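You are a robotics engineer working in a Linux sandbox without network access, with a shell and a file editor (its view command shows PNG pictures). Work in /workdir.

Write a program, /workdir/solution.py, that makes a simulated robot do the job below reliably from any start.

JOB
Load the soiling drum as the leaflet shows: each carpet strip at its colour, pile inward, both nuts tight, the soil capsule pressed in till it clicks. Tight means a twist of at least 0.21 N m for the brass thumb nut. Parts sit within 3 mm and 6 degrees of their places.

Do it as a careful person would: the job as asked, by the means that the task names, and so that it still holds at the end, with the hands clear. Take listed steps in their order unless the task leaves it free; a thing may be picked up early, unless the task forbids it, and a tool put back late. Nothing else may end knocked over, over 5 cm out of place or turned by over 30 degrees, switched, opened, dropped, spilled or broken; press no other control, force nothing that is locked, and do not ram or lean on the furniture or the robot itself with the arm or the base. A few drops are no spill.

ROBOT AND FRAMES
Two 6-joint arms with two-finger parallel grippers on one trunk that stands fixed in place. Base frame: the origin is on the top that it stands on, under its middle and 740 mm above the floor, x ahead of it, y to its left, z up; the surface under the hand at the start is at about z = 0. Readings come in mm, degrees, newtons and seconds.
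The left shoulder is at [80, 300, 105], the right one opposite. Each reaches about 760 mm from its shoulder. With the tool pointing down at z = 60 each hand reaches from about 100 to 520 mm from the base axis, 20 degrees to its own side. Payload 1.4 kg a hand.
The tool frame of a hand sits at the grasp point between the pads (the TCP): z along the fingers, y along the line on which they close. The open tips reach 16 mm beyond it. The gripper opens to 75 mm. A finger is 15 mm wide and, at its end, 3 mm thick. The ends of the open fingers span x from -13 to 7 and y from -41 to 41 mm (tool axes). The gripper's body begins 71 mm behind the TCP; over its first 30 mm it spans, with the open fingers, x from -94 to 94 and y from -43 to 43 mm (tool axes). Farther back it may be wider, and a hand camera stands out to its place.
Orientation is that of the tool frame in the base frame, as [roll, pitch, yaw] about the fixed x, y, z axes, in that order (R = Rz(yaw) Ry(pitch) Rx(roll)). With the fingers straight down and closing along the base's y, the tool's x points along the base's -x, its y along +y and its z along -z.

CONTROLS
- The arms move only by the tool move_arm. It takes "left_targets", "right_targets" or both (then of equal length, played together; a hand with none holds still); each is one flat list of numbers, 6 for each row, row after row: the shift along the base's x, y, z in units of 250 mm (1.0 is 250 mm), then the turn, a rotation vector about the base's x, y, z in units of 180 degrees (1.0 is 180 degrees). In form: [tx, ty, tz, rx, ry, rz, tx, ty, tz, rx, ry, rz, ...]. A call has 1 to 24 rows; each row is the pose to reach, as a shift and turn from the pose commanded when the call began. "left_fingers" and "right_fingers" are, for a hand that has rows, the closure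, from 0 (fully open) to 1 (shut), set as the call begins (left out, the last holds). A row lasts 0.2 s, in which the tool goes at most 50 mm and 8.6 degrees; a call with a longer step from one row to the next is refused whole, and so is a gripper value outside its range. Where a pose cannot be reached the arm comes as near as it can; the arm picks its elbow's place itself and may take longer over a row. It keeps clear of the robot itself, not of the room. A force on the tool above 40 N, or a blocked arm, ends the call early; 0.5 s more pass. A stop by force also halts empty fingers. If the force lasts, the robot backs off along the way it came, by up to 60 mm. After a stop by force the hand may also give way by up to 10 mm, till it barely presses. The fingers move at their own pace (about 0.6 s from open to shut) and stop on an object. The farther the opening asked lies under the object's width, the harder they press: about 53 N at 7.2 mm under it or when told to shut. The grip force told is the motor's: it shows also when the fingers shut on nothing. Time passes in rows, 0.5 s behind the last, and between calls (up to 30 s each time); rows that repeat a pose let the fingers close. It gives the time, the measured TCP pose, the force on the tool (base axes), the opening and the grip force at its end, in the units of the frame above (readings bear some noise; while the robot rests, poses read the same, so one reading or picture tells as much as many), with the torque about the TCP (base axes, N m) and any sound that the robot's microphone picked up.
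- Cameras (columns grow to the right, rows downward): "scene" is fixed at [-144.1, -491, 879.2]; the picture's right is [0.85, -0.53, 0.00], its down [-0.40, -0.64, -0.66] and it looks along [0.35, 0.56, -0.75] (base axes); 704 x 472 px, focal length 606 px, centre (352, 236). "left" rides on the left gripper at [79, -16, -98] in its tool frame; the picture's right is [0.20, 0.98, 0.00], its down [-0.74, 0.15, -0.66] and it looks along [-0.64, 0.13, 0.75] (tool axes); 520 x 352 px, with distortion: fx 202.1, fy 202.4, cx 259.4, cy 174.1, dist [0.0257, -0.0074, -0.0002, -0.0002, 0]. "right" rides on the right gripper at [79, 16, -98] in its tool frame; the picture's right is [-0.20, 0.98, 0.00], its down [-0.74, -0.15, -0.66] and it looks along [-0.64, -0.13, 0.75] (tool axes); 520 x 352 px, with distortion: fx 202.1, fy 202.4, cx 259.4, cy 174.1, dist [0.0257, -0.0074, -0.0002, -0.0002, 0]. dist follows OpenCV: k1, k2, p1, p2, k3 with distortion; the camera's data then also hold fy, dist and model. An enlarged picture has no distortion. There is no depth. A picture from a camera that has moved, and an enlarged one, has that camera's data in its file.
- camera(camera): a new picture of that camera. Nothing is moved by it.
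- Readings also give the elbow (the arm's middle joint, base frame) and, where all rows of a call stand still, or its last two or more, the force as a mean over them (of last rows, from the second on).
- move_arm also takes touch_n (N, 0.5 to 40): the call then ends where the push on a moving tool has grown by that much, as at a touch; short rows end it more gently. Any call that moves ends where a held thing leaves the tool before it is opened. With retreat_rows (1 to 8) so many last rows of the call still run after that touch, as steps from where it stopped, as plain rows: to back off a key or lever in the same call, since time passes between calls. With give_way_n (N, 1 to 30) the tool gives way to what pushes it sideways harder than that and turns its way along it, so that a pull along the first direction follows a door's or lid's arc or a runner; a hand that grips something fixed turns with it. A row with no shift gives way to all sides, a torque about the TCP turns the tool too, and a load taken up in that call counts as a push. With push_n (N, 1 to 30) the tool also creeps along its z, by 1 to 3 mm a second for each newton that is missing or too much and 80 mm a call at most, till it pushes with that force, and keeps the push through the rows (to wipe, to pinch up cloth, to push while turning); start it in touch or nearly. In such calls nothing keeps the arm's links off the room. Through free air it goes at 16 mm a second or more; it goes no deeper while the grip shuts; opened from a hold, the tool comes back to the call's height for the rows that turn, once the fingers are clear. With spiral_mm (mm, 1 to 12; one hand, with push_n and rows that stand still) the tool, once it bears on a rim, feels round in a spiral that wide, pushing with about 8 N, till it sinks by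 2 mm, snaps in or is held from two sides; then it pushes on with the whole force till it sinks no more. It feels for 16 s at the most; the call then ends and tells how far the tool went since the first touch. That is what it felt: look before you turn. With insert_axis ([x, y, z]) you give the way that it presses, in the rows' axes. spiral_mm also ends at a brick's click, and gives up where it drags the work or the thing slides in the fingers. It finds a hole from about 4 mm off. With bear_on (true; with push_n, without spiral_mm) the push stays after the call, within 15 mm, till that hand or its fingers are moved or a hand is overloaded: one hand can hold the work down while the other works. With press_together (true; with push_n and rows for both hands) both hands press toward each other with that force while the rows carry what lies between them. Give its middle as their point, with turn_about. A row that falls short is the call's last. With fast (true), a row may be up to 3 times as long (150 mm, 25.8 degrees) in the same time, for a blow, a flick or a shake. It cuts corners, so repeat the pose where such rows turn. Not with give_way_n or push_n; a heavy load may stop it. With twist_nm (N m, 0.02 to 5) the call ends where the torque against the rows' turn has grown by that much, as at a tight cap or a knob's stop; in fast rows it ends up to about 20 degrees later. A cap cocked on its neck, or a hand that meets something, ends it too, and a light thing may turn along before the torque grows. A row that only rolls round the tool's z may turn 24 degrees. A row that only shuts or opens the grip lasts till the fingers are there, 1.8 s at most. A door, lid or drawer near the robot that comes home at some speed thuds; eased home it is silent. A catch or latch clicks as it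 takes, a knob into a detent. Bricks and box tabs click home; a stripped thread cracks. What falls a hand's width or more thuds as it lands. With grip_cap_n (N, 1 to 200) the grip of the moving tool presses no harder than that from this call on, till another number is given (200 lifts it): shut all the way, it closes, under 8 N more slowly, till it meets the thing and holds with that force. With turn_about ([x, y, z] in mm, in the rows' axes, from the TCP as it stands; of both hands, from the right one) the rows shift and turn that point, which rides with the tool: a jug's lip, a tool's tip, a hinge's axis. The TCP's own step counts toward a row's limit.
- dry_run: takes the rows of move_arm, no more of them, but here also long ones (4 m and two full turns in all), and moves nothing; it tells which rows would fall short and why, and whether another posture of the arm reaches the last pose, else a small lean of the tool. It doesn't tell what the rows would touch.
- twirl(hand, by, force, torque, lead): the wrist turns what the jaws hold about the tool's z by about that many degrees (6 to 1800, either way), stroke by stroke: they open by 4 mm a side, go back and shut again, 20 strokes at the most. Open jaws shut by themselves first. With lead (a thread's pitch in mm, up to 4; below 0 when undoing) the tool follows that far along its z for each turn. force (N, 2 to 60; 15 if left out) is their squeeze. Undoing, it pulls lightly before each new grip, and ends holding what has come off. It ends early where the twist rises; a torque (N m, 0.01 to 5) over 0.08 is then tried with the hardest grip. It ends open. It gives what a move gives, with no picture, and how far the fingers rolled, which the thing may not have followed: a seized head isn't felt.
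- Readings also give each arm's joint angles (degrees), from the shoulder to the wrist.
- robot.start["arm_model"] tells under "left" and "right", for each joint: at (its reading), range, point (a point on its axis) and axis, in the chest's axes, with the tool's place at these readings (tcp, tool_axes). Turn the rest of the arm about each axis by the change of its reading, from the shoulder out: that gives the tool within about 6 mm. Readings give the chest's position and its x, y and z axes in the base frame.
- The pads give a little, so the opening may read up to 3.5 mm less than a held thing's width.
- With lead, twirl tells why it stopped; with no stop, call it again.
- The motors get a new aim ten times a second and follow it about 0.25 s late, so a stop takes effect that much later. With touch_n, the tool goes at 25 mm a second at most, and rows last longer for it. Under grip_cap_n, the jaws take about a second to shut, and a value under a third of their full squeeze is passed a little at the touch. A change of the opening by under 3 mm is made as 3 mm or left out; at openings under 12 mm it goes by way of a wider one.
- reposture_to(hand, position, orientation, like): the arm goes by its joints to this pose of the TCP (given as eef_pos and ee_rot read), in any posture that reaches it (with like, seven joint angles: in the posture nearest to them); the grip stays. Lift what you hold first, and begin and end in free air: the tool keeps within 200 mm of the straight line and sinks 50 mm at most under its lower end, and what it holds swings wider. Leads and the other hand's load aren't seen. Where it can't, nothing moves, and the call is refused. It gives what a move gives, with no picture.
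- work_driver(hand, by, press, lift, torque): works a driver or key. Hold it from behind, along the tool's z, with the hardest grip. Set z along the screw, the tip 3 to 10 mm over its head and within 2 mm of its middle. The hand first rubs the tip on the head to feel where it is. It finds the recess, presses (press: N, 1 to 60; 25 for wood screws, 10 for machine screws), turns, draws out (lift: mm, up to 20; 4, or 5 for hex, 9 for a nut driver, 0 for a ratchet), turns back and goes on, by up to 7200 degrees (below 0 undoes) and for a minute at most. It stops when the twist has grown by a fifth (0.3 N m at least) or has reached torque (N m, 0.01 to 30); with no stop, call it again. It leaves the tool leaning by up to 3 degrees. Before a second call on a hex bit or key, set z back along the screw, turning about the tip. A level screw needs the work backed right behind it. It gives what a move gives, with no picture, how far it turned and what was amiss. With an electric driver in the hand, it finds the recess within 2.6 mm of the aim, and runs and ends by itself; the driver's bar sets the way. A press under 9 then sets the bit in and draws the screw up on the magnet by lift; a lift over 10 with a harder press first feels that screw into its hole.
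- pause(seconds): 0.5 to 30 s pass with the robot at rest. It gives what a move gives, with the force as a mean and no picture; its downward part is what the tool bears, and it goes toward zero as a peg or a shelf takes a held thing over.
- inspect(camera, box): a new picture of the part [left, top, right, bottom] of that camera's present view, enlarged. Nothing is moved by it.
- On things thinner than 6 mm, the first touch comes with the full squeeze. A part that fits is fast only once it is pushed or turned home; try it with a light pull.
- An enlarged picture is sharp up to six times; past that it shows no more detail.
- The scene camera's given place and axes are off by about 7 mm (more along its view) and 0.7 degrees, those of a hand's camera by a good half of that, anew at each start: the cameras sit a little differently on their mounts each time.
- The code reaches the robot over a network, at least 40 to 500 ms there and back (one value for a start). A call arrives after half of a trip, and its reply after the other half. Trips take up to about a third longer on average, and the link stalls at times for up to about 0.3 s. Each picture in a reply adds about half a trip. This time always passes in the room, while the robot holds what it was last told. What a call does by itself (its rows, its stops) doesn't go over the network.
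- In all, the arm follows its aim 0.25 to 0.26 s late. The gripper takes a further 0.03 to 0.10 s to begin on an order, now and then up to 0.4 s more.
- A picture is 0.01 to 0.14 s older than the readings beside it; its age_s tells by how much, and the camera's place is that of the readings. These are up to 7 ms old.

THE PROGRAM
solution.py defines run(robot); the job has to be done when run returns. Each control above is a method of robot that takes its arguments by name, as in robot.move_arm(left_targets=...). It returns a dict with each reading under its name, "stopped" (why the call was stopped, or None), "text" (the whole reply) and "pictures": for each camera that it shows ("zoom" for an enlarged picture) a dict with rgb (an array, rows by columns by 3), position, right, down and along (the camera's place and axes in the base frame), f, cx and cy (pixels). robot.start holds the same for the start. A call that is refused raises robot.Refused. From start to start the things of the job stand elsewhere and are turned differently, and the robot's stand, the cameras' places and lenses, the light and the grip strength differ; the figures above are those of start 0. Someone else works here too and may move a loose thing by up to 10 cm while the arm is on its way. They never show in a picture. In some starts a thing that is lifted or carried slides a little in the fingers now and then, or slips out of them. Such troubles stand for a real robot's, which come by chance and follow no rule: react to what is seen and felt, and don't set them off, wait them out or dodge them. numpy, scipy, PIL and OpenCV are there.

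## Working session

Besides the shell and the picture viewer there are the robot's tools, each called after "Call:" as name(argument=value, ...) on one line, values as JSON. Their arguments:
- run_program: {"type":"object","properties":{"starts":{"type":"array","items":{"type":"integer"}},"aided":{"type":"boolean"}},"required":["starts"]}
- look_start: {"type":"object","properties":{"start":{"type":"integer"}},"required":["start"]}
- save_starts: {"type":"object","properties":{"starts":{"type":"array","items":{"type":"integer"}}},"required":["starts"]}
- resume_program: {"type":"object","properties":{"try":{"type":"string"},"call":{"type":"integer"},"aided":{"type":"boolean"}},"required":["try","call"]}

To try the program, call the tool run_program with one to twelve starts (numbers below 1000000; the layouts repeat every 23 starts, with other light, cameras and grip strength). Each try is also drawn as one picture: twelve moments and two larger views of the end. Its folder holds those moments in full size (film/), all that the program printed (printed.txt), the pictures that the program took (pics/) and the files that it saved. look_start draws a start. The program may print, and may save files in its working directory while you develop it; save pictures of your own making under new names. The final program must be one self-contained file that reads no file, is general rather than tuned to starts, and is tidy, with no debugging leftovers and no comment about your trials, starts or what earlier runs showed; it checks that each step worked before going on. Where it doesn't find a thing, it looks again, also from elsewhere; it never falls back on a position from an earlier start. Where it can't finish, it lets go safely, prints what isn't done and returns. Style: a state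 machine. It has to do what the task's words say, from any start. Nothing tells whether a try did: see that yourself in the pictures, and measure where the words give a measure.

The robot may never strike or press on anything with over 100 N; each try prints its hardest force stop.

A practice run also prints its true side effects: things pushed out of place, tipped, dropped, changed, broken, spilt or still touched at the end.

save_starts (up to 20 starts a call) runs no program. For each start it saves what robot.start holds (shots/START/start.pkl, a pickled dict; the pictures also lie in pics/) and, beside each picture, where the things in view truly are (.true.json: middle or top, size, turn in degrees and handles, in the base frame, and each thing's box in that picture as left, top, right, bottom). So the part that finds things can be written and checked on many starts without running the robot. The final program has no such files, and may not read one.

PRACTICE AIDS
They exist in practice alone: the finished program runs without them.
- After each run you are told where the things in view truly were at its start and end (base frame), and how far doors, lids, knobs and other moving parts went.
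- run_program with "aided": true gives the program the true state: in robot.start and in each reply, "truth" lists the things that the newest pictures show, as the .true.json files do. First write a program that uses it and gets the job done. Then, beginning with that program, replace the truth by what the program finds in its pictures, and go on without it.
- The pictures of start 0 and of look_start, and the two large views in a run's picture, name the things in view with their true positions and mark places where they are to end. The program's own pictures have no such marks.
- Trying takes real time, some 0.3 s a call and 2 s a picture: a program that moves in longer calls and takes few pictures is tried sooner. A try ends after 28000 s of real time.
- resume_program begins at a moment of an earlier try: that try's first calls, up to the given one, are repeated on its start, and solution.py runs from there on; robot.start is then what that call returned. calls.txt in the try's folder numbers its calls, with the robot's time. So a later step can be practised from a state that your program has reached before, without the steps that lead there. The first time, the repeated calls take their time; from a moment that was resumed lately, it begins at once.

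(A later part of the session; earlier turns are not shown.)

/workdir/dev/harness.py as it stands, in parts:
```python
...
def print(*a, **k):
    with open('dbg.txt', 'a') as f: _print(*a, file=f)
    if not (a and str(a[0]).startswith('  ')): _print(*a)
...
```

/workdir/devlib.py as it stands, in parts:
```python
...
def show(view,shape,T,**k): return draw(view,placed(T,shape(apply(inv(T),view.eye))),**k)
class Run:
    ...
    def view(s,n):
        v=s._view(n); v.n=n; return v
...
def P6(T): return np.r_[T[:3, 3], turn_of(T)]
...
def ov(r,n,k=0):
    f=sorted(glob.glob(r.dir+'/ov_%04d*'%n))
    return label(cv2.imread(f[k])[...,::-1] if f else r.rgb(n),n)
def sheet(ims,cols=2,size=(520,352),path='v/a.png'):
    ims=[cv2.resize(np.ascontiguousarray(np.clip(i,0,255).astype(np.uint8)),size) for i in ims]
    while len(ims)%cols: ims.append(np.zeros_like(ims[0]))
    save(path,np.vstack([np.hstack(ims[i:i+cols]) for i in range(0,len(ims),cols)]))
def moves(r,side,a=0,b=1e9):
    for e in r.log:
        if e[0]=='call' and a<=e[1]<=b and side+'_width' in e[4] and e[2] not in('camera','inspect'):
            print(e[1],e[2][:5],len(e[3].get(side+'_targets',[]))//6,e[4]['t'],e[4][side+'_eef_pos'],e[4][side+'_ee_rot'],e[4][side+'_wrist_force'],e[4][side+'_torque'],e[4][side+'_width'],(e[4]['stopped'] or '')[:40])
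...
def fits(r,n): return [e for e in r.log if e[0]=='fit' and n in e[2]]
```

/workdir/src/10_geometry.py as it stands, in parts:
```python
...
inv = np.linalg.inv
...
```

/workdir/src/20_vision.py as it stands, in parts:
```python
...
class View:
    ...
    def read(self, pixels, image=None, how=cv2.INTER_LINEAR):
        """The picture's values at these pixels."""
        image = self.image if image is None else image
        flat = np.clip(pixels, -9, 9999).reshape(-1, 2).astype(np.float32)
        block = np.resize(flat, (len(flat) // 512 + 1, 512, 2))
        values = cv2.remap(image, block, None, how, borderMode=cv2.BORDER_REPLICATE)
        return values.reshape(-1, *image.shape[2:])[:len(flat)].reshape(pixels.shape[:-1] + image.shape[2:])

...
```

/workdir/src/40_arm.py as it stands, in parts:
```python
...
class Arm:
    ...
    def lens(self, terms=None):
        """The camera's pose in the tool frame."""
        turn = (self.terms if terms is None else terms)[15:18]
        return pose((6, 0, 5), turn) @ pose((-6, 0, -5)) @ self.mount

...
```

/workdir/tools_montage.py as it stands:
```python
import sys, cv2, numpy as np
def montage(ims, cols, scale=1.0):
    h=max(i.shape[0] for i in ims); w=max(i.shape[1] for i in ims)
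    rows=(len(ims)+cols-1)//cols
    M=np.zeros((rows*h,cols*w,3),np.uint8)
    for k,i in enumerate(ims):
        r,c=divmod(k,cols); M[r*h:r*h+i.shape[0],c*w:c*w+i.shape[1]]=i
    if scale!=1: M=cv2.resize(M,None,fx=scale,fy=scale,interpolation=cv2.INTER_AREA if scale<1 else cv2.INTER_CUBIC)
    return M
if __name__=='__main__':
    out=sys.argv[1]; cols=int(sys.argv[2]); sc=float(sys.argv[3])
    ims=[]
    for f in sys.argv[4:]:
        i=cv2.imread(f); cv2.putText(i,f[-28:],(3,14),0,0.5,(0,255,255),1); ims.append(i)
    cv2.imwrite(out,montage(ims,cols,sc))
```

```bash
cd /workdir && cat src/56_fasten.py; cat build.py; cat dev/harness.py; cat dev/all.py; cat dev/tum.py
```

```text
class Nut(LoosePart):
    widths = (23, 30)
    shape = staticmethod(nut_shape)
    size = 20.0
    opening = 46.0
    SEAT_Z = LID_Z + 8
    SWING, KNURL_PLAY = 110.0, 25.0
    RUNNING_GRIP, SNUG, TIGHT = 15.0, 0.1, 0.3

    def __init__(self, bench, first=None):
        super().__init__(bench, bench.left)
        self.name = "thumb nut %d" % (2 if first else 1)
        self.way = -1 if first else 1
        self.first = first
        self.stud = bench.drum @ at(0, self.way * STUD_R)
        self.foot_z = None

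    def spots(self, view):
        """Yellow patches, then pale ones, as the brass may glare."""
        masks = [merged(colour_mask(view, "yellow", saturation), 3) for saturation in (0.4, 0.2)]
        return [spot for mask in masks for spot in middles(blobs(view, mask, NUT_HEIGHT / 2, 300, 1300))]

    def grasps(self):
        middle = apply(self.lying, UP * (KNURL_Z + NUT_HEIGHT) / 2)
        for lean, roll in grid((8, 0, 16, 24, 32, 40), (0, 30, -30, 60, -60, 90, -90)):
            yield self.bench.left, pinch(middle, self.bench.left.azimuth(middle) + roll, lean, 8)

    def rough_grasps(self):
        middle = apply(self.lying, UP * (KNURL_Z + NUT_HEIGHT) / 2)
        for lean, yaw in grid((0, 12, 24), range(0, 360, 15)):
            for arm in (self.bench.right, self.bench.left):
                yield arm, pinch(middle, yaw, lean, 8)

    def sight_stud(self):
        self.bench.sight_drum(self.arm)
        stud = self.bench.drum @ at(0, self.way * STUD_R)
        view = self.arm.look(apply(stud, grid((-15, 15), (-15, 15), (LID_Z, STUD_TOP + 10))))
        start = search(view, stud_tip_shape, around(stud, 0.5, 4, 4), 0.5)
        fit = Fit([(view, stud_tip_shape)], start, (2, 2, 0.01, 0.01, 0.01, 0.01), (1, 0.6, 0.4), contrast=5)
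        dbg('stud', P6(inv(stud) @ fit.T)[:2], round(fit.share, 2))
        self.stud = fit.T if fit.share > 0.5 else stud

    def measure(self):
        """See how the nut sits in the fingers."""
        guess = self.carried
        view = self.arm.look(apply(guess, grid((-22, 22), (-22, 22), (0, 25))))
        start = search(view, nut_shape, self.slid(6, 8), 1.0)
        fit = Fit([(view, nut_shape)], guess, (2, 2, 2, 3, 3, 0.1), (1.5, 1, 0.5), start, 5)
        dbg('held', P6(inv(guess) @ fit.T), round(fit.share, 2), fit.doubt(), self.arm.width)
        if fit.share < 0.4:
            raise Trouble("it is not seen in the hand")
        self.held = inv(self.arm.tool) @ fit.T

    def over(self, z):
        """The tool pose that has the nut's foot at the height z on the stud's axis."""
        foot = apply(self.stud, UP * z)
        yaw = self.arm.azimuth(foot) - 30 * self.way
        nut = pose(foot) @ rz(yaw - bearing(-inv(self.held)[:3, 0]))
        return self.arm.eased(nut @ inv(self.held), foot, 1.0)

    def place(self):
        arm = self.arm
        arm.rise(self.carry_z)
        arm.travel(self.over(STUD_TOP + 28))
        self.sight_stud()
        self.measure()
        self.insert(STUD_TOP, 10)
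        self.measure()
        dbg('now', P6(inv(self.stud) @ self.carried))
        if self.carried[2, 3] > STUD_TOP - 4 or norm(gap(self.stud, self.carried)[:2]) > 5:
            raise Trouble("it does not go onto its stud")
        arm.lower(self.over(self.SEAT_Z + 5), 3)
        self.let_go(10)

    def grip_pose(self, roll, rise=0.0):
        """The fingers round the knurl, turned by roll from straight ahead, and as upright as the wrist allows."""
        middle = apply(self.stud, UP * (self.SEAT_Z + 15 + rise))
        return self.arm.eased(pinch(middle, self.arm.azimuth(middle), 0, 8), middle, 1.5) @ rz(-roll)

    def check(self):
        arm = self.arm = self.bench.left
        self.bench.take_over(arm)
        arm.rise()
        arm.travel(self.grip_pose(-30 * self.way, 38))
        arm.grip(self.opening)
        self.bench.sight_drum(arm)
        guess = self.bench.drum @ at(0, self.way * STUD_R, self.SEAT_Z + 4)
        view = arm.look(apply(guess, grid((-25, 25), (-25, 25), (-5, 35))))
        start = search(view, nut_shape, around(guess, 1, 4, 4, 10), 1.0)
        fit = Fit([(view, nut_shape)], guess, (1.5, 1.5, 10, 2, 2, 0.1), (1.5, 1, 0.7), start, 5)
        dbg('nut', P6(inv(guess) @ fit.T) + (0, 0, 106, 0, 0, 0), round(fit.share, 2))
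        if fit.share < 0.4 or norm(gap(guess, fit.T)[:2]) > 8:
            return False
        self.stud, self.foot_z = at(*fit.T[:2, 3], self.stud[2, 3]), fit.T[2, 3]
        return True

    def take_hold(self, force):
        """Open, turn back as far as the wrist goes, and shut round the knurl."""
        arm = self.arm
        target = self.grip_pose(self.SWING)
        if arm.tool[2, 3] > target[2, 3] + 15:
            arm.settle(self.grip_pose(-30 * self.way), 2, 2)
        arm.grip(37)
        arm.roll((bearing(-arm.tool[:3, 0]) - bearing(-target[:3, 0]) - 30) % 360 - 330)
        arm.settle(target, 1.2, 2)
        dbg('hold', gap(target, arm.tool), tilt_of(arm.tool))
        if not self.widths[0] < arm.grip(0, force) < self.widths[1]:
            raise Trouble("the grip missed")

    def run_down(self):
        """Spin the nut with a light grip till it is snug."""
        for stroke in range(12):
            self.take_hold(self.RUNNING_GRIP)
            if stroke < 2:
                self.arm.shift(-UP * 3)
            turned = self.arm.roll(2 * self.SWING, twist_nm=self.SNUG)
            dbg('stroke', turned, P6(inv(self.stud) @ self.arm.tool)[:3], self.bench.reply['left_torque'])
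            if self.bench.reply["stopped"]:
                break

    def tighten(self, stops):
        """Twist the nut with a hard grip till it has stood the full twist so many times in a row."""
        arm, count = self.arm, 0
        for _ in range(10):
            self.take_hold(200.0)
            turned = arm.roll(66, 3, twist_nm=self.TIGHT)
            dbg('tighten', self.name, turned, self.bench.reply['left_torque'], (self.bench.reply['stopped'] or '')[:50])
            count = count + 1 if "torque" in (self.bench.reply["stopped"] or "") else 0
            if count >= stops and turned < self.KNURL_PLAY:
                break
        else:
            raise Trouble("it does not get tight")
        arm.grip(self.opening)
        arm.lift(30)
        if not self.check() or self.foot_z > self.SEAT_Z + 3.5:
            raise Trouble("it is not down on the lid")

    def secure(self):
        """The second nut presses the seal and may slacken the first, so that one is tried again."""
        self.run_down()
        self.tighten(2)
        self.bench.landmarks[self.way] = at(0, self.way * STUD_R, self.SEAT_Z), nut_shape
        if self.first:
            if not self.first.check():
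                raise Trouble("the first nut is not on its stud")
            self.first.tighten(1)


class Capsule(LoosePart):
    name = "soil capsule"
    widths = (21, 29)
    stands_alone = False
    carry_z = 215.0
    shape = staticmethod(head_shape)
    size = 22.0
    level = HOLDER_Z
    opening = 46.0
    MOUTH_Z = LID_Z + 34
    HOME_Z = MOUTH_Z + HEAD_HEIGHT
    MOST_FORCE = 28.0

    def __init__(self, bench):
        super().__init__(bench, bench.left)
        self.bore = None
        self.top = None

    def spots(self, view):
        return middles(blobs(view, colour_mask(view, "green", 0.4, 25), HOLDER_Z - HEAD_HEIGHT / 2, 300, 1300))

    def grasps(self):
        middle = apply(self.lying, -UP * HEAD_HEIGHT / 2)
        for lean, roll in grid((14, 22, 30), (0, 30, -30, 60, -60)):
            yield self.arm, pinch(middle, self.arm.azimuth(middle) + roll, lean, 10)

    def pick(self):
        super().pick()
        self.arm.lift(40)

    def measure(self):
        """See how the capsule sits in the fingers."""
        guess = self.carried
        view = self.arm.look(apply(guess, grid((-25, 25), (-25, 25), (8, -68))))
        start = search(view, capsule_shape, self.slid(6, 12), 1.0)
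        fit = Fit([(view, capsule_shape)], guess, (2, 2, 2, 3, 3, 0.1), (1.5, 1, 0.5), start, 5)
        dbg('held', P6(inv(guess) @ fit.T), round(fit.share, 2), fit.doubt(), self.arm.width)
        if fit.share < 0.4:
            raise Trouble("it is not seen in the hand")
        self.held = inv(self.arm.tool) @ fit.T

    def over(self, z):
        """The tool pose that has the capsule's foot at the height z on the bore's axis."""
        foot = apply(self.bore, UP * z)
        capsule = pose(foot + UP * CAPSULE_LENGTH) @ rz(self.arm.azimuth(foot) - bearing(-inv(self.held)[:3, 0]))
        return self.arm.eased(capsule @ inv(self.held), foot, 1.0)

    def sight_bore(self):
        self.bench.sight_drum(self.arm)
        lid = self.bench.drum @ at(z=LID_Z)
        view = self.arm.look(apply(lid, grid((-30, 30), (-30, 30), (0, 40))))
        fit = Fit([(view, knob_shape)], lid, (1.5, 1.5, 0.05, 0.1, 0.1, 0.1), (2, 1, 0.5))
        dbg('bore', P6(inv(lid) @ fit.T), fit.share)
        self.bore = (fit.T if fit.share > 0.4 else lid) @ at(z=-LID_Z)

    def place(self):
        arm = self.arm
        self.bore = self.bench.drum
        arm.rise(self.carry_z)
        arm.travel(self.over(self.MOUTH_Z + 18))
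        self.sight_bore()
        self.measure()
        if not self.insert(self.MOUTH_Z, 13):
            raise Trouble("it does not enter the bore")
        arm.lower(self.over(self.MOUTH_Z - 21), 3, 6)
        dbg('in', P6(inv(self.bore) @ self.carried), arm.force)
        self.let_go(16)
        arm.lift(30)

    def sight_head(self):
        """See where the capsule's top is. True if it stands in the bore."""
        guess = self.bore @ at(z=self.HOME_Z + 14)
        view = self.arm.look(apply(guess, grid((-25, 25), (-25, 25), (-40, 22))))
        start = search(view, head_shape, around(guess, 1, 3, 3, 18), 1.0)
        fit = Fit([(view, head_shape)], guess, (2, 2, 20, 3, 3, 0.1), (1.5, 1, 0.8), start, 5)
        dbg('capsule', P6(inv(self.bore) @ fit.T), round(fit.share, 2))
        if fit.share < 0.35 or norm(gap(guess, fit.T)[:2]) > 6:
            return False
        self.top = fit.T[:3, 3]
        return True

    def edge_at(self, point):
        """The tool pose that has the lowest edge of the leaning fingertips at this point."""
        return self.arm.eased(pinch(point, self.arm.azimuth(point), 0, FINGERTIP) @ at(-5.5), point, 2.0)

    def check(self):
        arm = self.arm
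        self.bore = self.bench.drum if self.bore is None else self.bore
        arm.rise(200)
        arm.travel(self.edge_at(apply(self.bore, UP * (self.HOME_Z + 42))))
        arm.grip(self.opening)
        self.bench.sight_drum(arm)
        return self.sight_head()

    def secure(self):
        """Press on the middle of the head with the shut fingers till it clicks. Pressed aside, it would jam."""
        arm = self.arm
        arm.grip(0, 20.0)
        for within in (1.5, 0.8):
            arm.settle(self.edge_at(self.top + UP * 4), within, 3)
            self.sight_head()
        arm.glide(self.edge_at(self.top - UP * 4), 4)
        pushed = 0
        while not self.bench.reply.get("heard") and arm.force[2] < self.MOST_FORCE and pushed < 80:
            pushed += 5
            if not arm.push(-UP * 5):
                break
            dbg(apply(inv(self.bore) @ arm.tool, (5.5, 0, FINGERTIP)), arm.force, tilt_of(arm.tool))
        clicked = self.bench.reply.get("heard")
        arm.push(UP * (pushed + 10))
        if not self.check() or self.top[2] > self.HOME_Z + (3 if clicked else 1.5):
            raise Trouble("it is not pressed home")
"""build.py [main file] [resume state]  -> solution.py (dev);  build.py final -> clean file"""
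import sys,glob,re
src='\n\n'.join(open(f).read() for f in sorted(glob.glob('/workdir/src/[0-9]*.py')))
if sys.argv[1]=='final':
    src=''.join(l for l in src.splitlines(True) if not re.match(r'\s*(dbg|snap)\(',l))
    open(sys.argv[2] if len(sys.argv)>2 else '/workdir/solution.py','w').write(src)
else:
    res=None
    if len(sys.argv)>2:
        res=glob.glob('/workdir/'+sys.argv[2]); assert len(res)==1,res; res=res[0]; print(res)
    open('/workdir/solution.py','w').write(src+'\n\nRESUME=%r\n'%res+open('/workdir/dev/harness.py').read()+'\n'+open('/workdir/dev/'+sys.argv[1]+'.py').read())
compile(open('/workdir/solution.py').read(),'s','exec')
# ---- dev harness
import pickle as _pk, io as _io, os as _os, time as _tm, types as _ty, traceback as _tb
np.set_printoptions(precision=2, suppress=True, linewidth=200)
_D = dict(n=0, log=[], ov=0, overlays=True)
_print = print
def print(*a, **k):
    with open('dbg.txt', 'a') as f: _print(*a, file=f)
    if not (a and str(a[0]).startswith('  ')): _print(*a)
class _Proxy:
    def __init__(s, r): s._r = r; s.start = r.start; s.Refused = r.Refused
    def __getattr__(s, name):
        f = getattr(s._r, name)
        def g(**kw):
            try:
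                out = f(**kw)
            except s.Refused as e:
                print('   [%d] REFUSED' % _D['n'], name, e); raise
            _D['n'] += 1
            if 't' in out: _D['t'] = out['t']
            if 'truth' in out: _D['truth'] = out['truth']
            _D['log'].append(('call', _D['n'], name, kw, {k: v for k, v in out.items() if k != 'pictures'}))
            for p in out.get('pictures', {}).values(): p['n'] = _D['n']
            if out.get('stopped'): print('   [%d] stopped:' % _D['n'], out['stopped'])
            if name in ('twirl',): print('   [%d]' % _D['n'], {k: v for k, v in out.items() if k not in _D['keys']})
            else:
                for k in out:
                    if k not in _D['keys'] and name not in ('camera', 'inspect'): print('   [%d] %s: %s' % (_D['n'], k, out[k]))
            return out
        return g
def dbg(*a): print('  [%d %.0fs]' % (_D['n'], _D.get('t', 0)), *a)
def P6(T): return np.r_[T[:3, 3], turn_of(T)]
_vi = View.__init__
def _vinit(s, picture, T=None):
    _vi(s, picture, T); s.n = picture.get('n', 0)
    if s.n: _D['log'].append(('view', s.n, s.T.copy(), {k: v for k, v in picture.items() if k != 'rgb'}))
View.__init__ = _vinit
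_fi = Fit.__init__
def _finit(s, sights, guess, *a, **k):
    _fi(s, sights, guess, *a, **k)
    _D['log'].append(('fit', _D['n'], [v.n for v, _ in sights], guess, s.T, s.hits, s.share))
    if _D['overlays']:
        v, shape = sights[-1]
        im = np.clip(v.image, 0, 255).astype(np.uint8)[..., ::-1].copy()
        for T, col in ((guess, (255, 0, 255)), (s.T, (0, 255, 0))):
            for u in v.project(placed(T, shape(apply(inv(T), v.eye)))[:, :3]):
                if np.abs(u).max() < 2000: cv2.circle(im, tuple(int(x) for x in np.round(u * 16)), 12, col, -1, cv2.LINE_AA, 4)
        cv2.putText(im, '%d %.2f' % (s.hits, s.share), (3, 345), 0, 0.5, (0, 255, 255), 1)
        _D['ov'] += 1
        cv2.imwrite('ov_%04d_%04d.jpg' % (v.n, _D['ov']), im, [1, 88])
Fit.__init__ = _finit
class _PK(_pk.Pickler):
    def persistent_id(s, o):
        if isinstance(o, _Proxy): return 'robot'
        if isinstance(o, (type, _ty.FunctionType)) and globals().get(o.__name__) is o: return 'g:' + o.__name__
class _UP(_pk.Unpickler):
    def persistent_load(s, i): return _D['robot'] if i == 'robot' else globals()[i[2:]]
def snap(job, tag=''):
    with open('state_%04d_%s.pkl' % (_D['n'], tag), 'wb') as f: _PK(f).dump((job, _D['n'], _D['keys']))
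_run = run
def run(robot):
    r = _D['robot'] = _Proxy(robot); _D['keys'] = set(robot.start) | {'left_mean force', 'right_mean force', "left joints allow a turn about the tool's z of", "right joints allow a turn about the tool's z of", 'stopped', 'text', 'pictures', 'truth'}
    if 'truth' in robot.start: _D['truth'] = robot.start['truth']
    t0 = _tm.time()
    try:
        if RESUME:
            job, _D['n'], _D['keys'] = _UP(open(RESUME, 'rb')).load()
        else:
            job = Job(r)
        main(job)
    except Exception:
        print(_tb.format_exc())
    finally:
        _pk.dump(_D['log'], open('log.pkl', 'wb'))
        print('real %.0f s cpu %.0f s calls %d robot %.0f s' % (_tm.time() - t0, _tm.process_time(), _D['n'], _D.get('t', 0)))
def main(job):
    while job.state != "end":
        job.step()
def main(job):
    b=job.bench
    job.parts=[Tumbler(b,b.left,b.right),Ring(b,b.left)]
    while job.state!='end': job.step()
```

```bash
cd /workdir && ls runs | tail -30 && ls runs/036_start138 | grep -v "^ov_\|^state_" && cat runs/036_start138/printed.txt && grep -v "stopped\|every row\|would fall\|stops so far" runs/036_start138/dbg.txt | sed -n '/== find tumbler/,/== find seal/p'; cat dev/summ.py
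```

```text
029_start107
030_start105
031_start105
032_start111
033_start111
034_start113
035_start115
035_start116
035_start117
035_start118
035_start119
035_start120
035_start121
035_start122
035_start123
035_start124
035_start130
035_start133
036_start134
036_start135
036_start136
036_start137
036_start138
036_start139
036_start140
036_start141
036_start142
036_start143
036_start144
036_start145
calls.txt
dbg.txt
film
film.png
log.pkl
pics
printed.txt
solution.py
seal ring, pick: it is no longer where it was
real 1637 s cpu 37 s calls 631 robot 945 s
  [205 302s] == find tumbler
  [209 306s] fit tumbler [ 191.66 -223.01   -1.23   -0.06   -0.01   31.8 ] [ 0.41 -0.1  -1.23] 41 0.75
  [211 309s] grasp right False [ 191.58 -220.64   39.83] 91.79516582673831 22.999999999999993
  [211 309s] == pick tumbler
  [215 316s] fit tumbler [ 186.07 -224.39    0.22   -0.07    0.03   31.65] [-5.48  1.77  0.22] 53 0.95
  [217 318s] fit tumbler [ 185.31 -225.12    0.62   -0.23   -0.01   31.39] [-1.03 -0.23  0.62] 52 0.96
  [220 322s] take tumbler 42.2 [ 0.46  0.51  0.82  0.11 -0.21  0.34]
  [221 323s] == place tumbler
  [225 330s] drum right [ 2.26 -0.    1.03  0.26 -0.13 -0.11] 150 0.81 0.15
  [226 330s] held [-0.5  -0.64 -0.96 -0.6   0.78 -1.49] 0.91 0.4427099376349685 42.2
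  [230 336s] drum right [-4.08 -2.25 -0.94 -0.25  0.03  0.06] 95 0.47 0.16
  [231 336s] drum right [-4.1  -2.28 -0.97 -0.27  0.05  0.06] 98 0.48 0.16
  [236 342s] lag [-2.4 -5.  -4.1] [ 1.53  0.43  8.08 -1.03  0.63 14.84] 2.702322185057497 50.08057667573928
  [238 345s] == check tumbler
  [242 355s] drum left [-0.1   1.13  0.49 -0.1   0.02  0.05] 150 0.94 0.31
  [243 355s] check [ 5.21  2.2  -1.63 -0.11  0.38 15.69] 54 0.96
  [243 355s] == secure tumbler
  [243 355s] == find seal ring
import sys,glob,re
for d in sorted(glob.glob('/workdir/runs/%s_*'%sys.argv[1])):
    s=open(d+'/dbg.txt').read()
    notes=[l for l in s.splitlines() if not l.startswith(' ')]
    ev=re.findall(r'\[(\d+)\] (?:heard: (?!snap)(.*)|stopped: (.*left the tool))',s)
    print(d.split('/')[-1],notes,ev)
```

```bash
cd /workdir && for d in runs/035_* runs/036_*; do echo "## $d"; grep -v "stopped\|every row\|would fall\|stops so far" $d/dbg.txt | sed -n '/== place tumbler/,/== find seal/p' | grep -v "==" | cut -c1-150; done
```

```text
## runs/035_start115
  [218 313s] drum right [ 0.87  0.7   1.33  0.28 -0.29 -0.11] 127 0.73 0.2
  [219 313s] held [-0.12 -0.03  0.94 -0.22  0.55 -0.03] 0.88 0.4694973604320754 42.2
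  [222 317s] drum right [-1.83 -2.74 -0.74 -0.16  0.18 -0.03] 101 0.5 0.17
  [224 319s] lag [ 1.5  1.5 -0.1] [-0.42  0.64 10.65 -0.09  0.51 15.  ] 4.714490604448237 50.772844421081615
  [230 332s] drum left [ 0.57  1.51  0.19  0.03 -0.06  0.17] 157 0.99 0.27
  [231 332s] check [-0.    0.85 -0.83 -0.15  0.15 12.74] 55 0.98
## runs/035_start116
  [231 370s] drum left [ 0.16  0.16  0.22 -0.06 -0.02 -0.06] 140 0.86 0.25
  [232 370s] held [ 0.03 -0.26  2.03  0.2   0.29 -0.73] 0.81 0.4274273433056449 42.2
  [235 375s] drum left [-0.05  0.18 -0.21  0.12 -0.03  0.15] 150 0.64 0.11
  [236 377s] lag [ 0.9 -0.5 -0.6] [-0.26  0.28 11.85  0.21  0.44 14.92] 5.84792728353851 50.86222582989209
  [241 383s] drum left [-0.09  0.38  0.06 -0.04  0.15  0.01] 142 0.88 0.27
  [242 383s] check [ 0.73  0.24 -0.32 -0.09  0.2  15.28] 29 0.53
## runs/035_start117
  [217 387s] drum right [0.52 0.56 0.68 0.19 0.06 0.01] 146 0.8 0.16
  [218 387s] held [-0.16 -0.37 -0.09  0.34  0.25  0.15] 0.95 0.44122092287739423 42.2
  [222 395s] drum right [-0.94 -0.71 -0.02 -0.08 -0.05 -0.02] 110 0.5 0.14
  [227 402s] lag [ 0.1  0.4 -1.4] [-0.6  -0.3   8.8   0.17  0.6  15.03] 3.6975654732455396 49.92957042956136
  [233 415s] drum left [0.22 0.86 0.35 0.06 0.   0.09] 155 0.97 0.27
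  [234 415s] check [ 0.01 -0.25 -0.67  0.06 -0.08 13.82] 47 0.85
## runs/035_start118
  [245 370s] drum right [ 1.96  0.03  0.16  0.5  -0.05 -0.11] 125 0.79 0.23
  [246 370s] held [ 0.36  0.54  1.26  0.25 -0.05  0.17] 0.91 0.4158805823817493 42.2
  [250 376s] drum right [-3.25  0.49  0.12 -0.22  0.05  0.37] 76 0.41 0.25
  [253 379s] lag [ 0.2  0.1 -1.1] [ 0.09 -0.66 11.09  0.26 -0.   15.05] 5.102399230083236 50.885345930653834
  [259 392s] drum left [-0.27  0.6   0.85 -0.09  0.03  0.03] 143 0.89 0.3
  [260 392s] check [ 0.08  0.39 -0.18 -0.11  0.09  8.68] 28 0.5
## runs/035_start119
## runs/035_start120
  [222 314s] drum right [ 0.51 -0.01  0.   -0.   -0.06 -0.01] 155 0.8 0.14
  [223 314s] held [-0.33 -0.16 -0.07 -0.3   0.32 -1.  ] 0.87 0.37635284493367915 42.2
  [226 319s] drum right [ 0.45 -0.75  0.4   0.22  0.03 -0.07] 125 0.53 0.14
  [231 324s] lag [-0.7 -1.2 -3.1] [ -0.39   0.33   7.09  -0.27  -0.2  135.11] 3.714338576298779 48.2160610191787
  [237 336s] drum left [ 0.84  0.22  0.25 -0.2  -0.08  0.09] 155 0.97 0.28
  [238 336s] check [ 1.37 -0.63 -0.29 -0.18 -0.06 15.64] 25 0.45
## runs/035_start121
  [220 335s] drum left [ 0.    0.25  0.04 -0.02  0.03  0.06] 138 0.86 0.3
  [221 335s] held [ 1.14  0.02  1.32  0.02 -0.32 -0.1 ] 0.83 0.3759485760351667 42.0
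  [224 340s] drum left [ 0.07  0.29  0.22 -0.07 -0.14 -0.01] 146 0.65 0.1
  [228 344s] lag [-0.5  1.3  0.3] [ -0.5    0.34  10.89   0.48  -0.16 134.94] 5.135937879359297 50.6194900601806
  [233 351s] drum left [-0.43 -0.62  0.09  0.01  0.15 -0.19] 143 0.89 0.27
  [234 351s] check [ 0.84 -0.55 -0.63 -0.2   0.16 13.2 ] 42 0.76
## runs/035_start122
  [224 321s] drum right [-0.2  -0.17  0.29 -0.12  0.08 -0.12] 110 0.62 0.18
  [225 321s] held [-0.03 -0.89 -0.3  -1.    0.21  0.12] 0.86 0.442874165560154 42.1
  [228 325s] drum right [-0.17  1.57  0.1   0.   -0.04  0.06] 115 0.52 0.15
  [231 328s] lag [-0.9 -3.  -1.9] [-0.54 -0.13 10.   -1.2   0.08 15.23] 3.34639916267119 51.35000724107702
  [237 340s] drum left [-0.01  0.26  0.13 -0.19  0.13 -0.04] 155 0.97 0.29
  [238 340s] check [ 0.37 -0.88 -0.52 -0.32  0.16 12.24] 36 0.64
## runs/035_start123
  [276 390s] drum left [0.45 0.67 0.06 0.01 0.02 0.03] 141 0.87 0.27
  [277 390s] held [-0.    0.27  0.18  0.84  0.54 -0.53] 0.7 0.45211258709639557 42.2
  [280 394s] drum left [-1.05 -0.67  0.16 -0.05 -0.11 -0.01] 146 0.63 0.11
  [284 398s] lag [ 0.4 -0.9 -1.5] [ 0.37  0.6   9.89  1.03  0.56 14.96] 3.818713424261759 50.75469800620974
  [289 404s] drum left [ 0.6   0.17 -0.22 -0.08  0.15 -0.04] 149 0.93 0.28
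  [290 404s] check [ 1.5  -0.31 -0.26 -0.25  0.13 14.14] 25 0.46
## runs/035_start124
  [237 389s] drum left [-0.81 -0.34  0.85 -0.2   0.06 -0.56] 128 0.81 0.38
  [238 389s] held [-0.52  0.16  2.47  0.17  0.04 -0.26] 0.81 0.3969251376497934 42.1
  [242 396s] drum left [ 0.3   1.48 -0.45  0.35  0.02  0.57] 121 0.58 0.11
  [243 397s] lag [ 1.5 -0.8 -0.6] [  0.06  -0.46  12.44  -0.27   0.42 134.71] 6.324782763205448 51.0357444128581
  [248 404s] drum left [-0.09 -0.59 -0.6  -0.26  0.16 -0.1 ] 139 0.87 0.3
  [249 404s] check [ 0.36 -0.55 -0.31 -0.08  0.09 15.42] 29 0.51
## runs/035_start130
  [258 367s] drum left [-0.65  0.97 -0.13  0.01  0.05 -0.16] 125 0.78 0.31
  [259 367s] held [-0.01  0.06  0.87 -0.63  0.29 -0.98] 0.76 0.385412952303153 42.0
  [263 373s] drum left [-0.43  0.8   0.44  0.09 -0.04  0.21] 152 0.66 0.1
  [268 378s] lag [ 0.1 -0.7 -2.4] [  -0.11    0.65    9.84   -0.14    1.02 -104.7 ] 4.585799490424385 50.01891065386431
  [273 384s] drum left [ 0.43 -1.85 -0.4  -0.31  0.06 -0.22] 142 0.88 0.27
  [274 384s] check [ 0.4  -0.63 -0.37 -0.24  0.13 13.66] 32 0.58
## runs/035_start133
  [254 376s] drum left [ 0.12 -0.45  0.54 -0.08 -0.09 -0.02] 136 0.82 0.22
  [255 376s] held [ 1.21  0.5  -1.44  0.77 -0.34  0.68] 0.89 0.3821974612147986 42.1
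  [258 381s] drum left [-0.15  0.35  0.05 -0.03  0.05  0.06] 154 0.66 0.11
  [259 382s] lag [ 0.1  0.9 -0.1] [  0.14   0.44   8.44   0.95   0.35 134.78] 2.5 50.92130214700274
  [264 388s] drum left [-1.    0.02 -0.69  0.17  0.07 -0.11] 149 0.92 0.27
  [265 388s] check [ 0.45 -0.53 -0.6  -0.16  0.09 14.22] 50 0.91
## runs/036_start134
  [227 348s] drum left [ 0.52 -0.12 -0.21 -0.04 -0.05  0.19] 136 0.84 0.29
  [228 348s] held [ 2.06  0.26  0.79  0.34 -0.14  0.27] 0.86 0.3765802782643239 42.2
  [232 354s] drum left [-0.33 -0.99  0.3  -0.02  0.06 -0.15] 140 0.63 0.1
  [235 358s] lag [-0.7  0.4 -0.6] [ -0.53  -0.23  10.3    0.49   0.39 135.12] 4.625971036064385 50.55395996585451
  [240 364s] drum left [-0.58  0.77  0.38 -0.03  0.02 -0.13] 150 0.95 0.28
  [241 364s] check [-0.01 -0.36 -1.54  0.01  0.23 12.76] 55 1.0
## runs/036_start135
  [253 403s] drum left [ 0.56 -0.31  0.2  -0.05 -0.1  -0.04] 127 0.79 0.32
  [254 403s] held [ 0.76 -2.3   0.13 -5.57 -2.58  0.49] 0.79 0.4174790001499607 42.2
  [258 410s] drum left [-0.46  0.77  0.34  0.04 -0.07  0.09] 138 0.64 0.11
  [263 416s] lag [ 0.   0.2 -1.7] [-0.13 -0.82  9.2  -5.41 -3.26 15.08] 3.0748732730482615 50.124648245072535
  [268 422s] drum left [-0.66 -0.1  -0.85 -0.02  0.24 -0.16] 145 0.91 0.27
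  [269 422s] check [ 0.76 -1.28 -1.37  0.04  0.16 14.43] 54 0.98
## runs/036_start136
  [273 414s] drum left [ 0.6  -0.07  0.53 -0.1  -0.07 -0.03] 137 0.85 0.28
  [274 414s] held [ 1.35  0.04  0.84  0.2  -0.27 -0.24] 0.81 0.37894307082496864 42.2
  [277 419s] drum left [-0.64  0.19 -0.04  0.03 -0.04  0.03] 151 0.65 0.1
  [278 421s] lag [-2.5  1.5 -0.4] [  0.03  -0.35  10.88   0.91  -0.03 135.06] 4.665926371746906 51.06827823419695
  [283 427s] drum left [-0.57 -0.02 -0.45  0.08  0.17 -0.09] 147 0.91 0.27
  [284 427s] check [ 0.39 -1.48 -1.4  -0.03  0.23 12.27] 55 1.0
## runs/036_start137
  [225 322s] drum right [ 0.98  0.09  0.74  0.29 -0.08 -0.12] 137 0.79 0.19
  [226 322s] held [ 1.15  2.22 -0.44  3.27 -1.55 -0.06] 0.91 0.4295282648778739 42.2
  [230 328s] drum right [-2.15 -1.38 -0.17 -0.16  0.13  0.09] 118 0.52 0.13
  [235 332s] lag [ 0.  -1.2 -1.3] [ 0.44 -0.41  9.61  3.52 -1.1  14.95] 2.91476288611986 51.10316828036253
  [241 345s] drum left [ 0.03  0.42  0.13 -0.07  0.08  0.04] 152 0.96 0.29
  [242 345s] check [ 1.54 -0.32 -1.76 -0.13  0.27 13.86] 55 1.0
## runs/036_start138
  [225 330s] drum right [ 2.26 -0.    1.03  0.26 -0.13 -0.11] 150 0.81 0.15
  [226 330s] held [-0.5  -0.64 -0.96 -0.6   0.78 -1.49] 0.91 0.4427099376349685 42.2
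  [230 336s] drum right [-4.08 -2.25 -0.94 -0.25  0.03  0.06] 95 0.47 0.16
  [231 336s] drum right [-4.1  -2.28 -0.97 -0.27  0.05  0.06] 98 0.48 0.16
  [236 342s] lag [-2.4 -5.  -4.1] [ 1.53  0.43  8.08 -1.03  0.63 14.84] 2.702322185057497 50.08057667573928
  [242 355s] drum left [-0.1   1.13  0.49 -0.1   0.02  0.05] 150 0.94 0.31
  [243 355s] check [ 5.21  2.2  -1.63 -0.11  0.38 15.69] 54 0.96
## runs/036_start139
  [224 332s] drum left [ 0.15  0.08  0.04 -0.04 -0.04 -0.08] 139 0.86 0.31
  [225 332s] held [ 0.73 -1.48  4.13 -0.14  0.38 -0.68] 0.79 0.41093043134484425 42.2
  [229 338s] drum left [-0.61  0.63  0.04  0.09  0.    0.14] 131 0.59 0.1
  [234 344s] lag [-0.4  0.3 -1.7] [ 0.16 -0.29 13.22 -0.12  0.45 15.13] 7.939426091827563 50.14756648683006
  [239 350s] drum left [-0.28 -1.15  0.17  0.   -0.01 -0.24] 151 0.94 0.26
  [240 350s] check [ 1.51 -0.32 -1.11  0.04  0.24 14.37] 55 1.0
## runs/036_start140
  [222 338s] drum right [-0.82  1.17  0.89  0.1  -0.01  0.21] 149 0.79 0.15
  [223 338s] held [ 0.21 -0.36  0.37 -0.15 -0.19 -0.06] 0.92 0.429828154212795 42.0
  [226 344s] drum right [-0.8  -0.77 -0.48  0.04  0.    0.02] 115 0.51 0.13
  [228 346s] lag [-1.6 -1.9 -0.8] [ 0.07 -0.35 10.12 -0.09 -0.07 15.15] 4.215954945155858 50.81053958734653
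  [234 358s] drum left [ 0.32  0.22  0.13 -0.11  0.08  0.06] 153 0.96 0.29
  [235 358s] check [-0.33 -0.06 -1.56 -0.21  0.25 11.25] 55 0.98
## runs/036_start141
  [227 329s] drum left [-0.83  0.84 -0.37  0.04  0.11 -0.06] 135 0.84 0.29
  [228 329s] held [-0.96  1.43  0.82  0.61  0.66 -0.53] 0.81 0.4350612133168561 42.3
  [232 335s] drum left [-0.42 -0.04  0.34 -0.05 -0.02  0.08] 154 0.67 0.1
  [237 340s] lag [-2.2  1.8 -0.3] [-0.5   0.53 10.92  0.57  0.71 14.98] 4.4991846846726204 51.14821482113951
  [242 347s] drum left [ 1.11 -0.95  0.45 -0.12 -0.09 -0.02] 136 0.84 0.27
  [243 347s] check [ 1.   -0.19 -1.23  0.07  0.13 10.89] 55 1.0
## runs/036_start142
  [228 371s] drum left [ 0.21 -1.13  0.37 -0.19 -0.02 -0.16] 137 0.85 0.35
  [229 371s] held [-0.48 -0.    0.88 -0.03 -0.57 -0.89] 0.69 0.3844884671408527 42.1
  [232 377s] drum left [ 0.44  0.73 -0.2   0.15  0.06  0.12] 134 0.6 0.11
  [237 383s] lag [ 0.8 -1.3 -2.3] [  0.07   0.6   10.75   0.82  -0.62 135.1 ] 4.625642135931315 50.92400562162913
  [242 389s] drum left [-0.67  0.4  -0.22 -0.1   0.06 -0.03] 147 0.92 0.3
  [243 389s] check [ 0.42 -0.11 -1.7  -0.18  0.23 14.85] 54 0.98
## runs/036_start143
  [230 340s] drum right [ 0.03 -0.02  0.49  0.14 -0.02 -0.06] 155 0.8 0.14
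  [231 340s] held [-0.56  0.47 -0.5  -0.03  0.42 -0.82] 0.88 0.4220607243316003 42.1
  [235 346s] drum right [ 0.41 -0.4   0.37 -0.02  0.09 -0.01] 134 0.56 0.15
  [240 352s] lag [-0.1  1.4 -0.9] [ -0.09  -0.34   7.17   0.35  -5.92 135.07] 2.5 49.30126963039754
  [246 364s] drum left [ 0.37  0.62 -0.12  0.03 -0.04 -0.01] 161 0.99 0.25
  [247 364s] check [ 0.5  -1.2  -1.31 -0.09  0.25 13.55] 55 1.0
## runs/036_start144
  [216 320s] drum left [ 0.    0.76 -0.19 -0.07  0.15 -0.06] 120 0.75 0.35
  [217 320s] held [ 0.46  0.1   0.24  0.25 -0.61 -0.53] 0.81 0.39457103844644054 42.2
  [221 326s] drum left [-1.47 -0.45 -0.26  0.14 -0.21 -0.07] 149 0.65 0.11
  [226 331s] lag [-0.7 -0.3 -1.7] [  0.44  -0.09  10.28   1.09   0.04 135.07] 3.983523585134826 51.07986058210913
  [231 337s] drum left [ 0.54 -0.67  0.82 -0.33  0.38  0.06] 143 0.89 0.3
  [232 337s] check [ 0.86 -0.94 -1.24 -0.17  0.19 14.81] 52 0.95
## runs/036_start145
  [217 336s] drum right [-0.07 -0.09  0.34  0.12 -0.04 -0.01] 126 0.75 0.2
  [218 336s] held [-0.08 -0.51 -0.24 -0.24  0.11  0.29] 0.97 0.41182804169082854 42.0
  [221 341s] drum right [ 0.39  1.01  0.02 -0.09  0.12 -0.  ] 97 0.48 0.15
  [223 344s] lag [-0.2 -0.7 -1.7] [-0.11  0.37 10.15 -0.09 -0.22 15.02] 3.5827185844984086 51.4595276378462
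  [229 356s] drum left [-0.42 -0.45 -0.11 -0.08 -0.01 -0.01] 153 0.95 0.28
  [230 356s] check [ 0.4  -0.24 -1.48 -0.13  0.33 14.05] 55 1.0
```

```bash
cd /workdir && cat devlib.py | head -80; python3 -c "
from devlib import *
r=Run('036_start138'); moves(r,'right',221,240)
import pickle
"
```

```text
import glob, pickle, sys, os
def source(parts=None):
    return '\n\n'.join(open(f).read() for f in sorted(glob.glob('/workdir/src/[0-9]*.py')))
exec(compile(source(),'core','exec'),globals())
np.set_printoptions(precision=2,suppress=True,linewidth=170)
from tools_montage import montage
def save(path,rgb): cv2.imwrite(path,np.ascontiguousarray(np.clip(rgb,0,255).astype(np.uint8)[...,::-1]))
def draw(view,outline=None,sc=2,col=(0,255,0),im=None,gain=1,pts=None):
    if im is None: im=cv2.resize(np.clip(view.image*gain,0,255).astype(np.uint8),None,fx=sc,fy=sc,interpolation=cv2.INTER_CUBIC)
    P=outline[:,:3] if outline is not None else pts
    if P is not None:
      for u in view.project(P):
        if np.abs(u).max()<2000: cv2.circle(im,tuple(np.round(((u+.5)*sc-.5)*16).astype(int)),14,col,-1,cv2.LINE_AA,4)
    return im
def show(view,shape,T,**k): return draw(view,placed(T,shape(apply(inv(T),view.eye))),**k)
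class Run:
    def __init__(s,name):
        s.dir=glob.glob('/workdir/runs/'+name+'*')[0]; s.log=pickle.load(open(s.dir+'/log.pkl','rb'))
        s.meta={e[1]:e for e in s.log if e[0]=='view'}
        files=sorted(f for f in glob.glob(s.dir+'/pics/*.png') if not os.path.basename(f).startswith('000'))
        ns=[e[1] for e in s.log if e[0]=='call' and e[2] in('camera','inspect')]
        s.files=dict(zip(ns[::-1],files[::-1]))
    def rgb(s,n): return cv2.imread(s.files[n])[...,::-1]
    def view(s,n):
        v=s._view(n); v.n=n; return v
    def _view(s,n):
        e=s.meta[n]; return View(dict(e[3],rgb=s.rgb(n)),e[2])
    def reply(s,n): return [e for e in s.log if e[0]=='call' and e[1]<=n and 'left_width' in e[4]][-1][4]
def dbg(*a): print(*a)
def P6(T): return np.r_[T[:3, 3], turn_of(T)]
def label(im,t):
    im=np.ascontiguousarray(im); cv2.putText(im,str(t),(3,14),0,0.5,(255,255,0),1); return im
def ov(r,n,k=0):
    f=sorted(glob.glob(r.dir+'/ov_%04d*'%n))
    return label(cv2.imread(f[k])[...,::-1] if f else r.rgb(n),n)
def sheet(ims,cols=2,size=(520,352),path='v/a.png'):
    ims=[cv2.resize(np.ascontiguousarray(np.clip(i,0,255).astype(np.uint8)),size) for i in ims]
    while len(ims)%cols: ims.append(np.zeros_like(ims[0]))
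    save(path,np.vstack([np.hstack(ims[i:i+cols]) for i in range(0,len(ims),cols)]))
def moves(r,side,a=0,b=1e9):
    for e in r.log:
        if e[0]=='call' and a<=e[1]<=b and side+'_width' in e[4] and e[2] not in('camera','inspect'):
            print(e[1],e[2][:5],len(e[3].get(side+'_targets',[]))//6,e[4]['t'],e[4][side+'_eef_pos'],e[4][side+'_ee_rot'],e[4][side+'_wrist_force'],e[4][side+'_torque'],e[4][side+'_width'],(e[4]['stopped'] or '')[:40])
def fitdims(vs,mk,p0,T,reach=(4,2,1,.6,.4),spread=(10,10,.1,.3,.3,30),each=True,prior=.05):
    """each view gets its own xy shift; dims are shared"""
    p=np.array(p0,float); n=len(p); Ts=[T]*len(vs) if not isinstance(T,list) else list(T)
    for r in reach:
        for it in range(2):
            D=[]
            for i,v in enumerate(vs):
                f=Fit([(v,mk(p))],Ts[i],spread,(r,),contrast=5); Ts[i]=f.T
                eye=apply(inv(f.T),v.eye)
                D.append((eye,)+v.edges(placed(f.T,mk(p)(eye)),max(1.5,r*v.scale(f.T[:3,3])),5)+(f.share,))
            def res(q):
                return np.concatenate([((v.project(apply(Ts[i]@at(*q[n+2*i:n+2*i+2]),mk(q[:n])(d[0])[d[2],:3]))-d[3][d[2]])*d[4][d[2]]).sum(1) for i,(v,d) in enumerate(zip(vs,D))]+[(q[:n]-p0)*prior])
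            q=least_squares(res,np.r_[p,np.zeros(2*len(vs))],loss='cauchy',f_scale=1).x; p=q[:n]; Ts=[Ts[i]@at(*q[n+2*i:n+2*i+2]) for i in range(len(vs))]
    print(p,[round(d[5],2) for d in D]); [print('   ',P6(t)) for t in Ts]
    return [show(v,mk(p),t,sc=1) for v,t in zip(vs,Ts)]
def fits(r,n): return [e for e in r.log if e[0]=='fit' and n in e[2]]
221 move_ 2 323.4 [179.6, -207.0, 64.2] [-176.4, 25.7, -89.7] [1.0, 0.1, -0.4] [0.05, -0.02, 0.01] 42.2 
222 move_ 7 325.4 [176.5, -212.0, 179.6] [-176.2, 25.5, -89.7] [-1.7, 0.4, -1.9] [0.02, -0.03, -0.01] 42.2 
223 move_ 13 328.6 [282.5, 131.6, 192.0] [-179.6, 28.6, -105.9] [-1.0, -1.0, -2.5] [0.06, 0.0, 0.01] 42.2 
224 move_ 4 330.1 [282.9, 129.8, 156.2] [-179.9, 27.4, -106.1] [2.7, 5.7, 1.3] [-0.04, 0.05, -0.05] 42.2 
227 move_ 3 331.7 [286.4, 131.4, 136.3] [-180.0, 28.6, -105.5] [0.0, 0.6, -2.0] [0.0, -0.02, -0.01] 42.2 
228 move_ 2 332.8 [288.4, 131.9, 138.4] [-179.9, 29.2, -104.8] [1.4, 2.7, -0.3] [-0.03, 0.01, -0.01] 42.2 
229 move_ 13 336.0 [288.9, 134.4, 80.2] [-179.7, 29.1, -104.7] [1.1, 3.1, -0.7] [-0.01, 0.01, 0.0] 42.2 
232 move_ 2 338.4 [288.4, 134.8, 69.1] [-179.8, 29.1, -104.7] [0.3, -1.3, -1.3] [-0.04, -0.05, -0.04] 42.2 
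233 move_ 2 339.4 [288.1, 135.4, 66.5] [-179.8, 28.8, -104.7] [-0.3, -1.7, -0.9] [0.0, 0.02, -0.01] 42.2 
234 move_ 2 340.4 [288.0, 136.9, 67.2] [-179.8, 29.0, -104.6] [0.0, -0.2, -2.4] [0.05, -0.02, 0.03] 42.2 
235 move_ 2 341.4 [288.2, 136.8, 67.3] [-179.8, 29.0, -104.6] [-0.1, 0.5, -2.2] [0.04, 0.01, 0.04] 42.2 
236 move_ 2 342.4 [289.6, 136.9, 65.5] [-179.6, 28.6, -104.8] [-2.4, -5.0, -4.1] [0.05, -0.03, 0.02] 42.2 
237 move_ 5 344.0 [288.7, 136.6, 67.4] [-179.7, 28.4, -104.6] [-1.0, -2.3, -0.8] [0.07, -0.02, -0.01] 47.0 
238 move_ 4 345.4 [289.1, 136.9, 118.7] [-179.4, 29.4, -104.5] [2.7, 3.2, 1.1] [-0.01, 0.0, -0.02] 47.2 
239 move_ 4 346.8 [286.8, 134.6, 179.5] [-179.3, 30.0, -104.3] [-1.3, -1.6, -0.7] [0.02, 0.02, 0.04] 47.2 
240 move_ 22 351.8 [246.8, -372.7, 203.4] [178.1, 24.9, 156.2] [1.3, 0.3, 0.0] [-0.01, 0.0, 0.06] 47.2 
```

```bash
cd /workdir && cat > v/t138.py <<'E'
from devlib import *
import pickle,io,types
class UPk(pickle.Unpickler):
    def persistent_load(s,i): return None if i=='robot' else globals()[i[2:]]
def load(r,pat):
    f=sorted(glob.glob(r.dir+'/state_'+pat))[0]; return UPk(open(f,'rb')).load()[0]
r=Run('036_start138')
job=load(r,'0221*'); job2=load(r,'0238*')
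drum=job.bench.drum; print('drum',P6(drum))
ims=[]
for n in (225,230,231):
    v=r.view(n); f=fits(r,n)[-1]
    v.T=drum@inv(f[4])@v.T
    print(n,P6(v.T))
    arm=job2.bench.right
    tool=v.T@inv(arm.lens())
    h=fits(r,226)[-1][4]; v6=r.view(226); held=inv(v6.T@inv(arm.lens()))@h
    print('tumbler',P6(inv(drum)@tool@held),'tool',P6(tool)[:3])
    ims.append(show(v,tumbler_shape,tool@held,sc=2))
print('after',P6(job2.bench.right.tool)[:3])
ims.append(ov(r,243))
sheet(ims,2,(780,528))
E
rm -f v/a.png; python3 -c "exec(open('v/t138.py').read())"
```

```text
drum [293.89 110.28   0.     0.     0.     1.76]
225 [248.03  11.23 202.89  33.29 143.09  87.68]
tumbler [-4.04 -2.78 99.02 -2.13  1.26 13.74] tool [291.01 111.55 140.94]
230 [257.83  10.93 123.15  31.78 142.33  90.61]
tumbler [ 4.63  0.93 22.89 -0.31  0.5  14.94] tool [299.16 114.13  64.93]
231 [257.81  10.91 123.12  31.77 142.31  90.64]
tumbler [ 4.64  0.95 22.92 -0.29  0.48 14.94] tool [299.16 114.14  64.96]
after [296.8  116.6  102.95]
```

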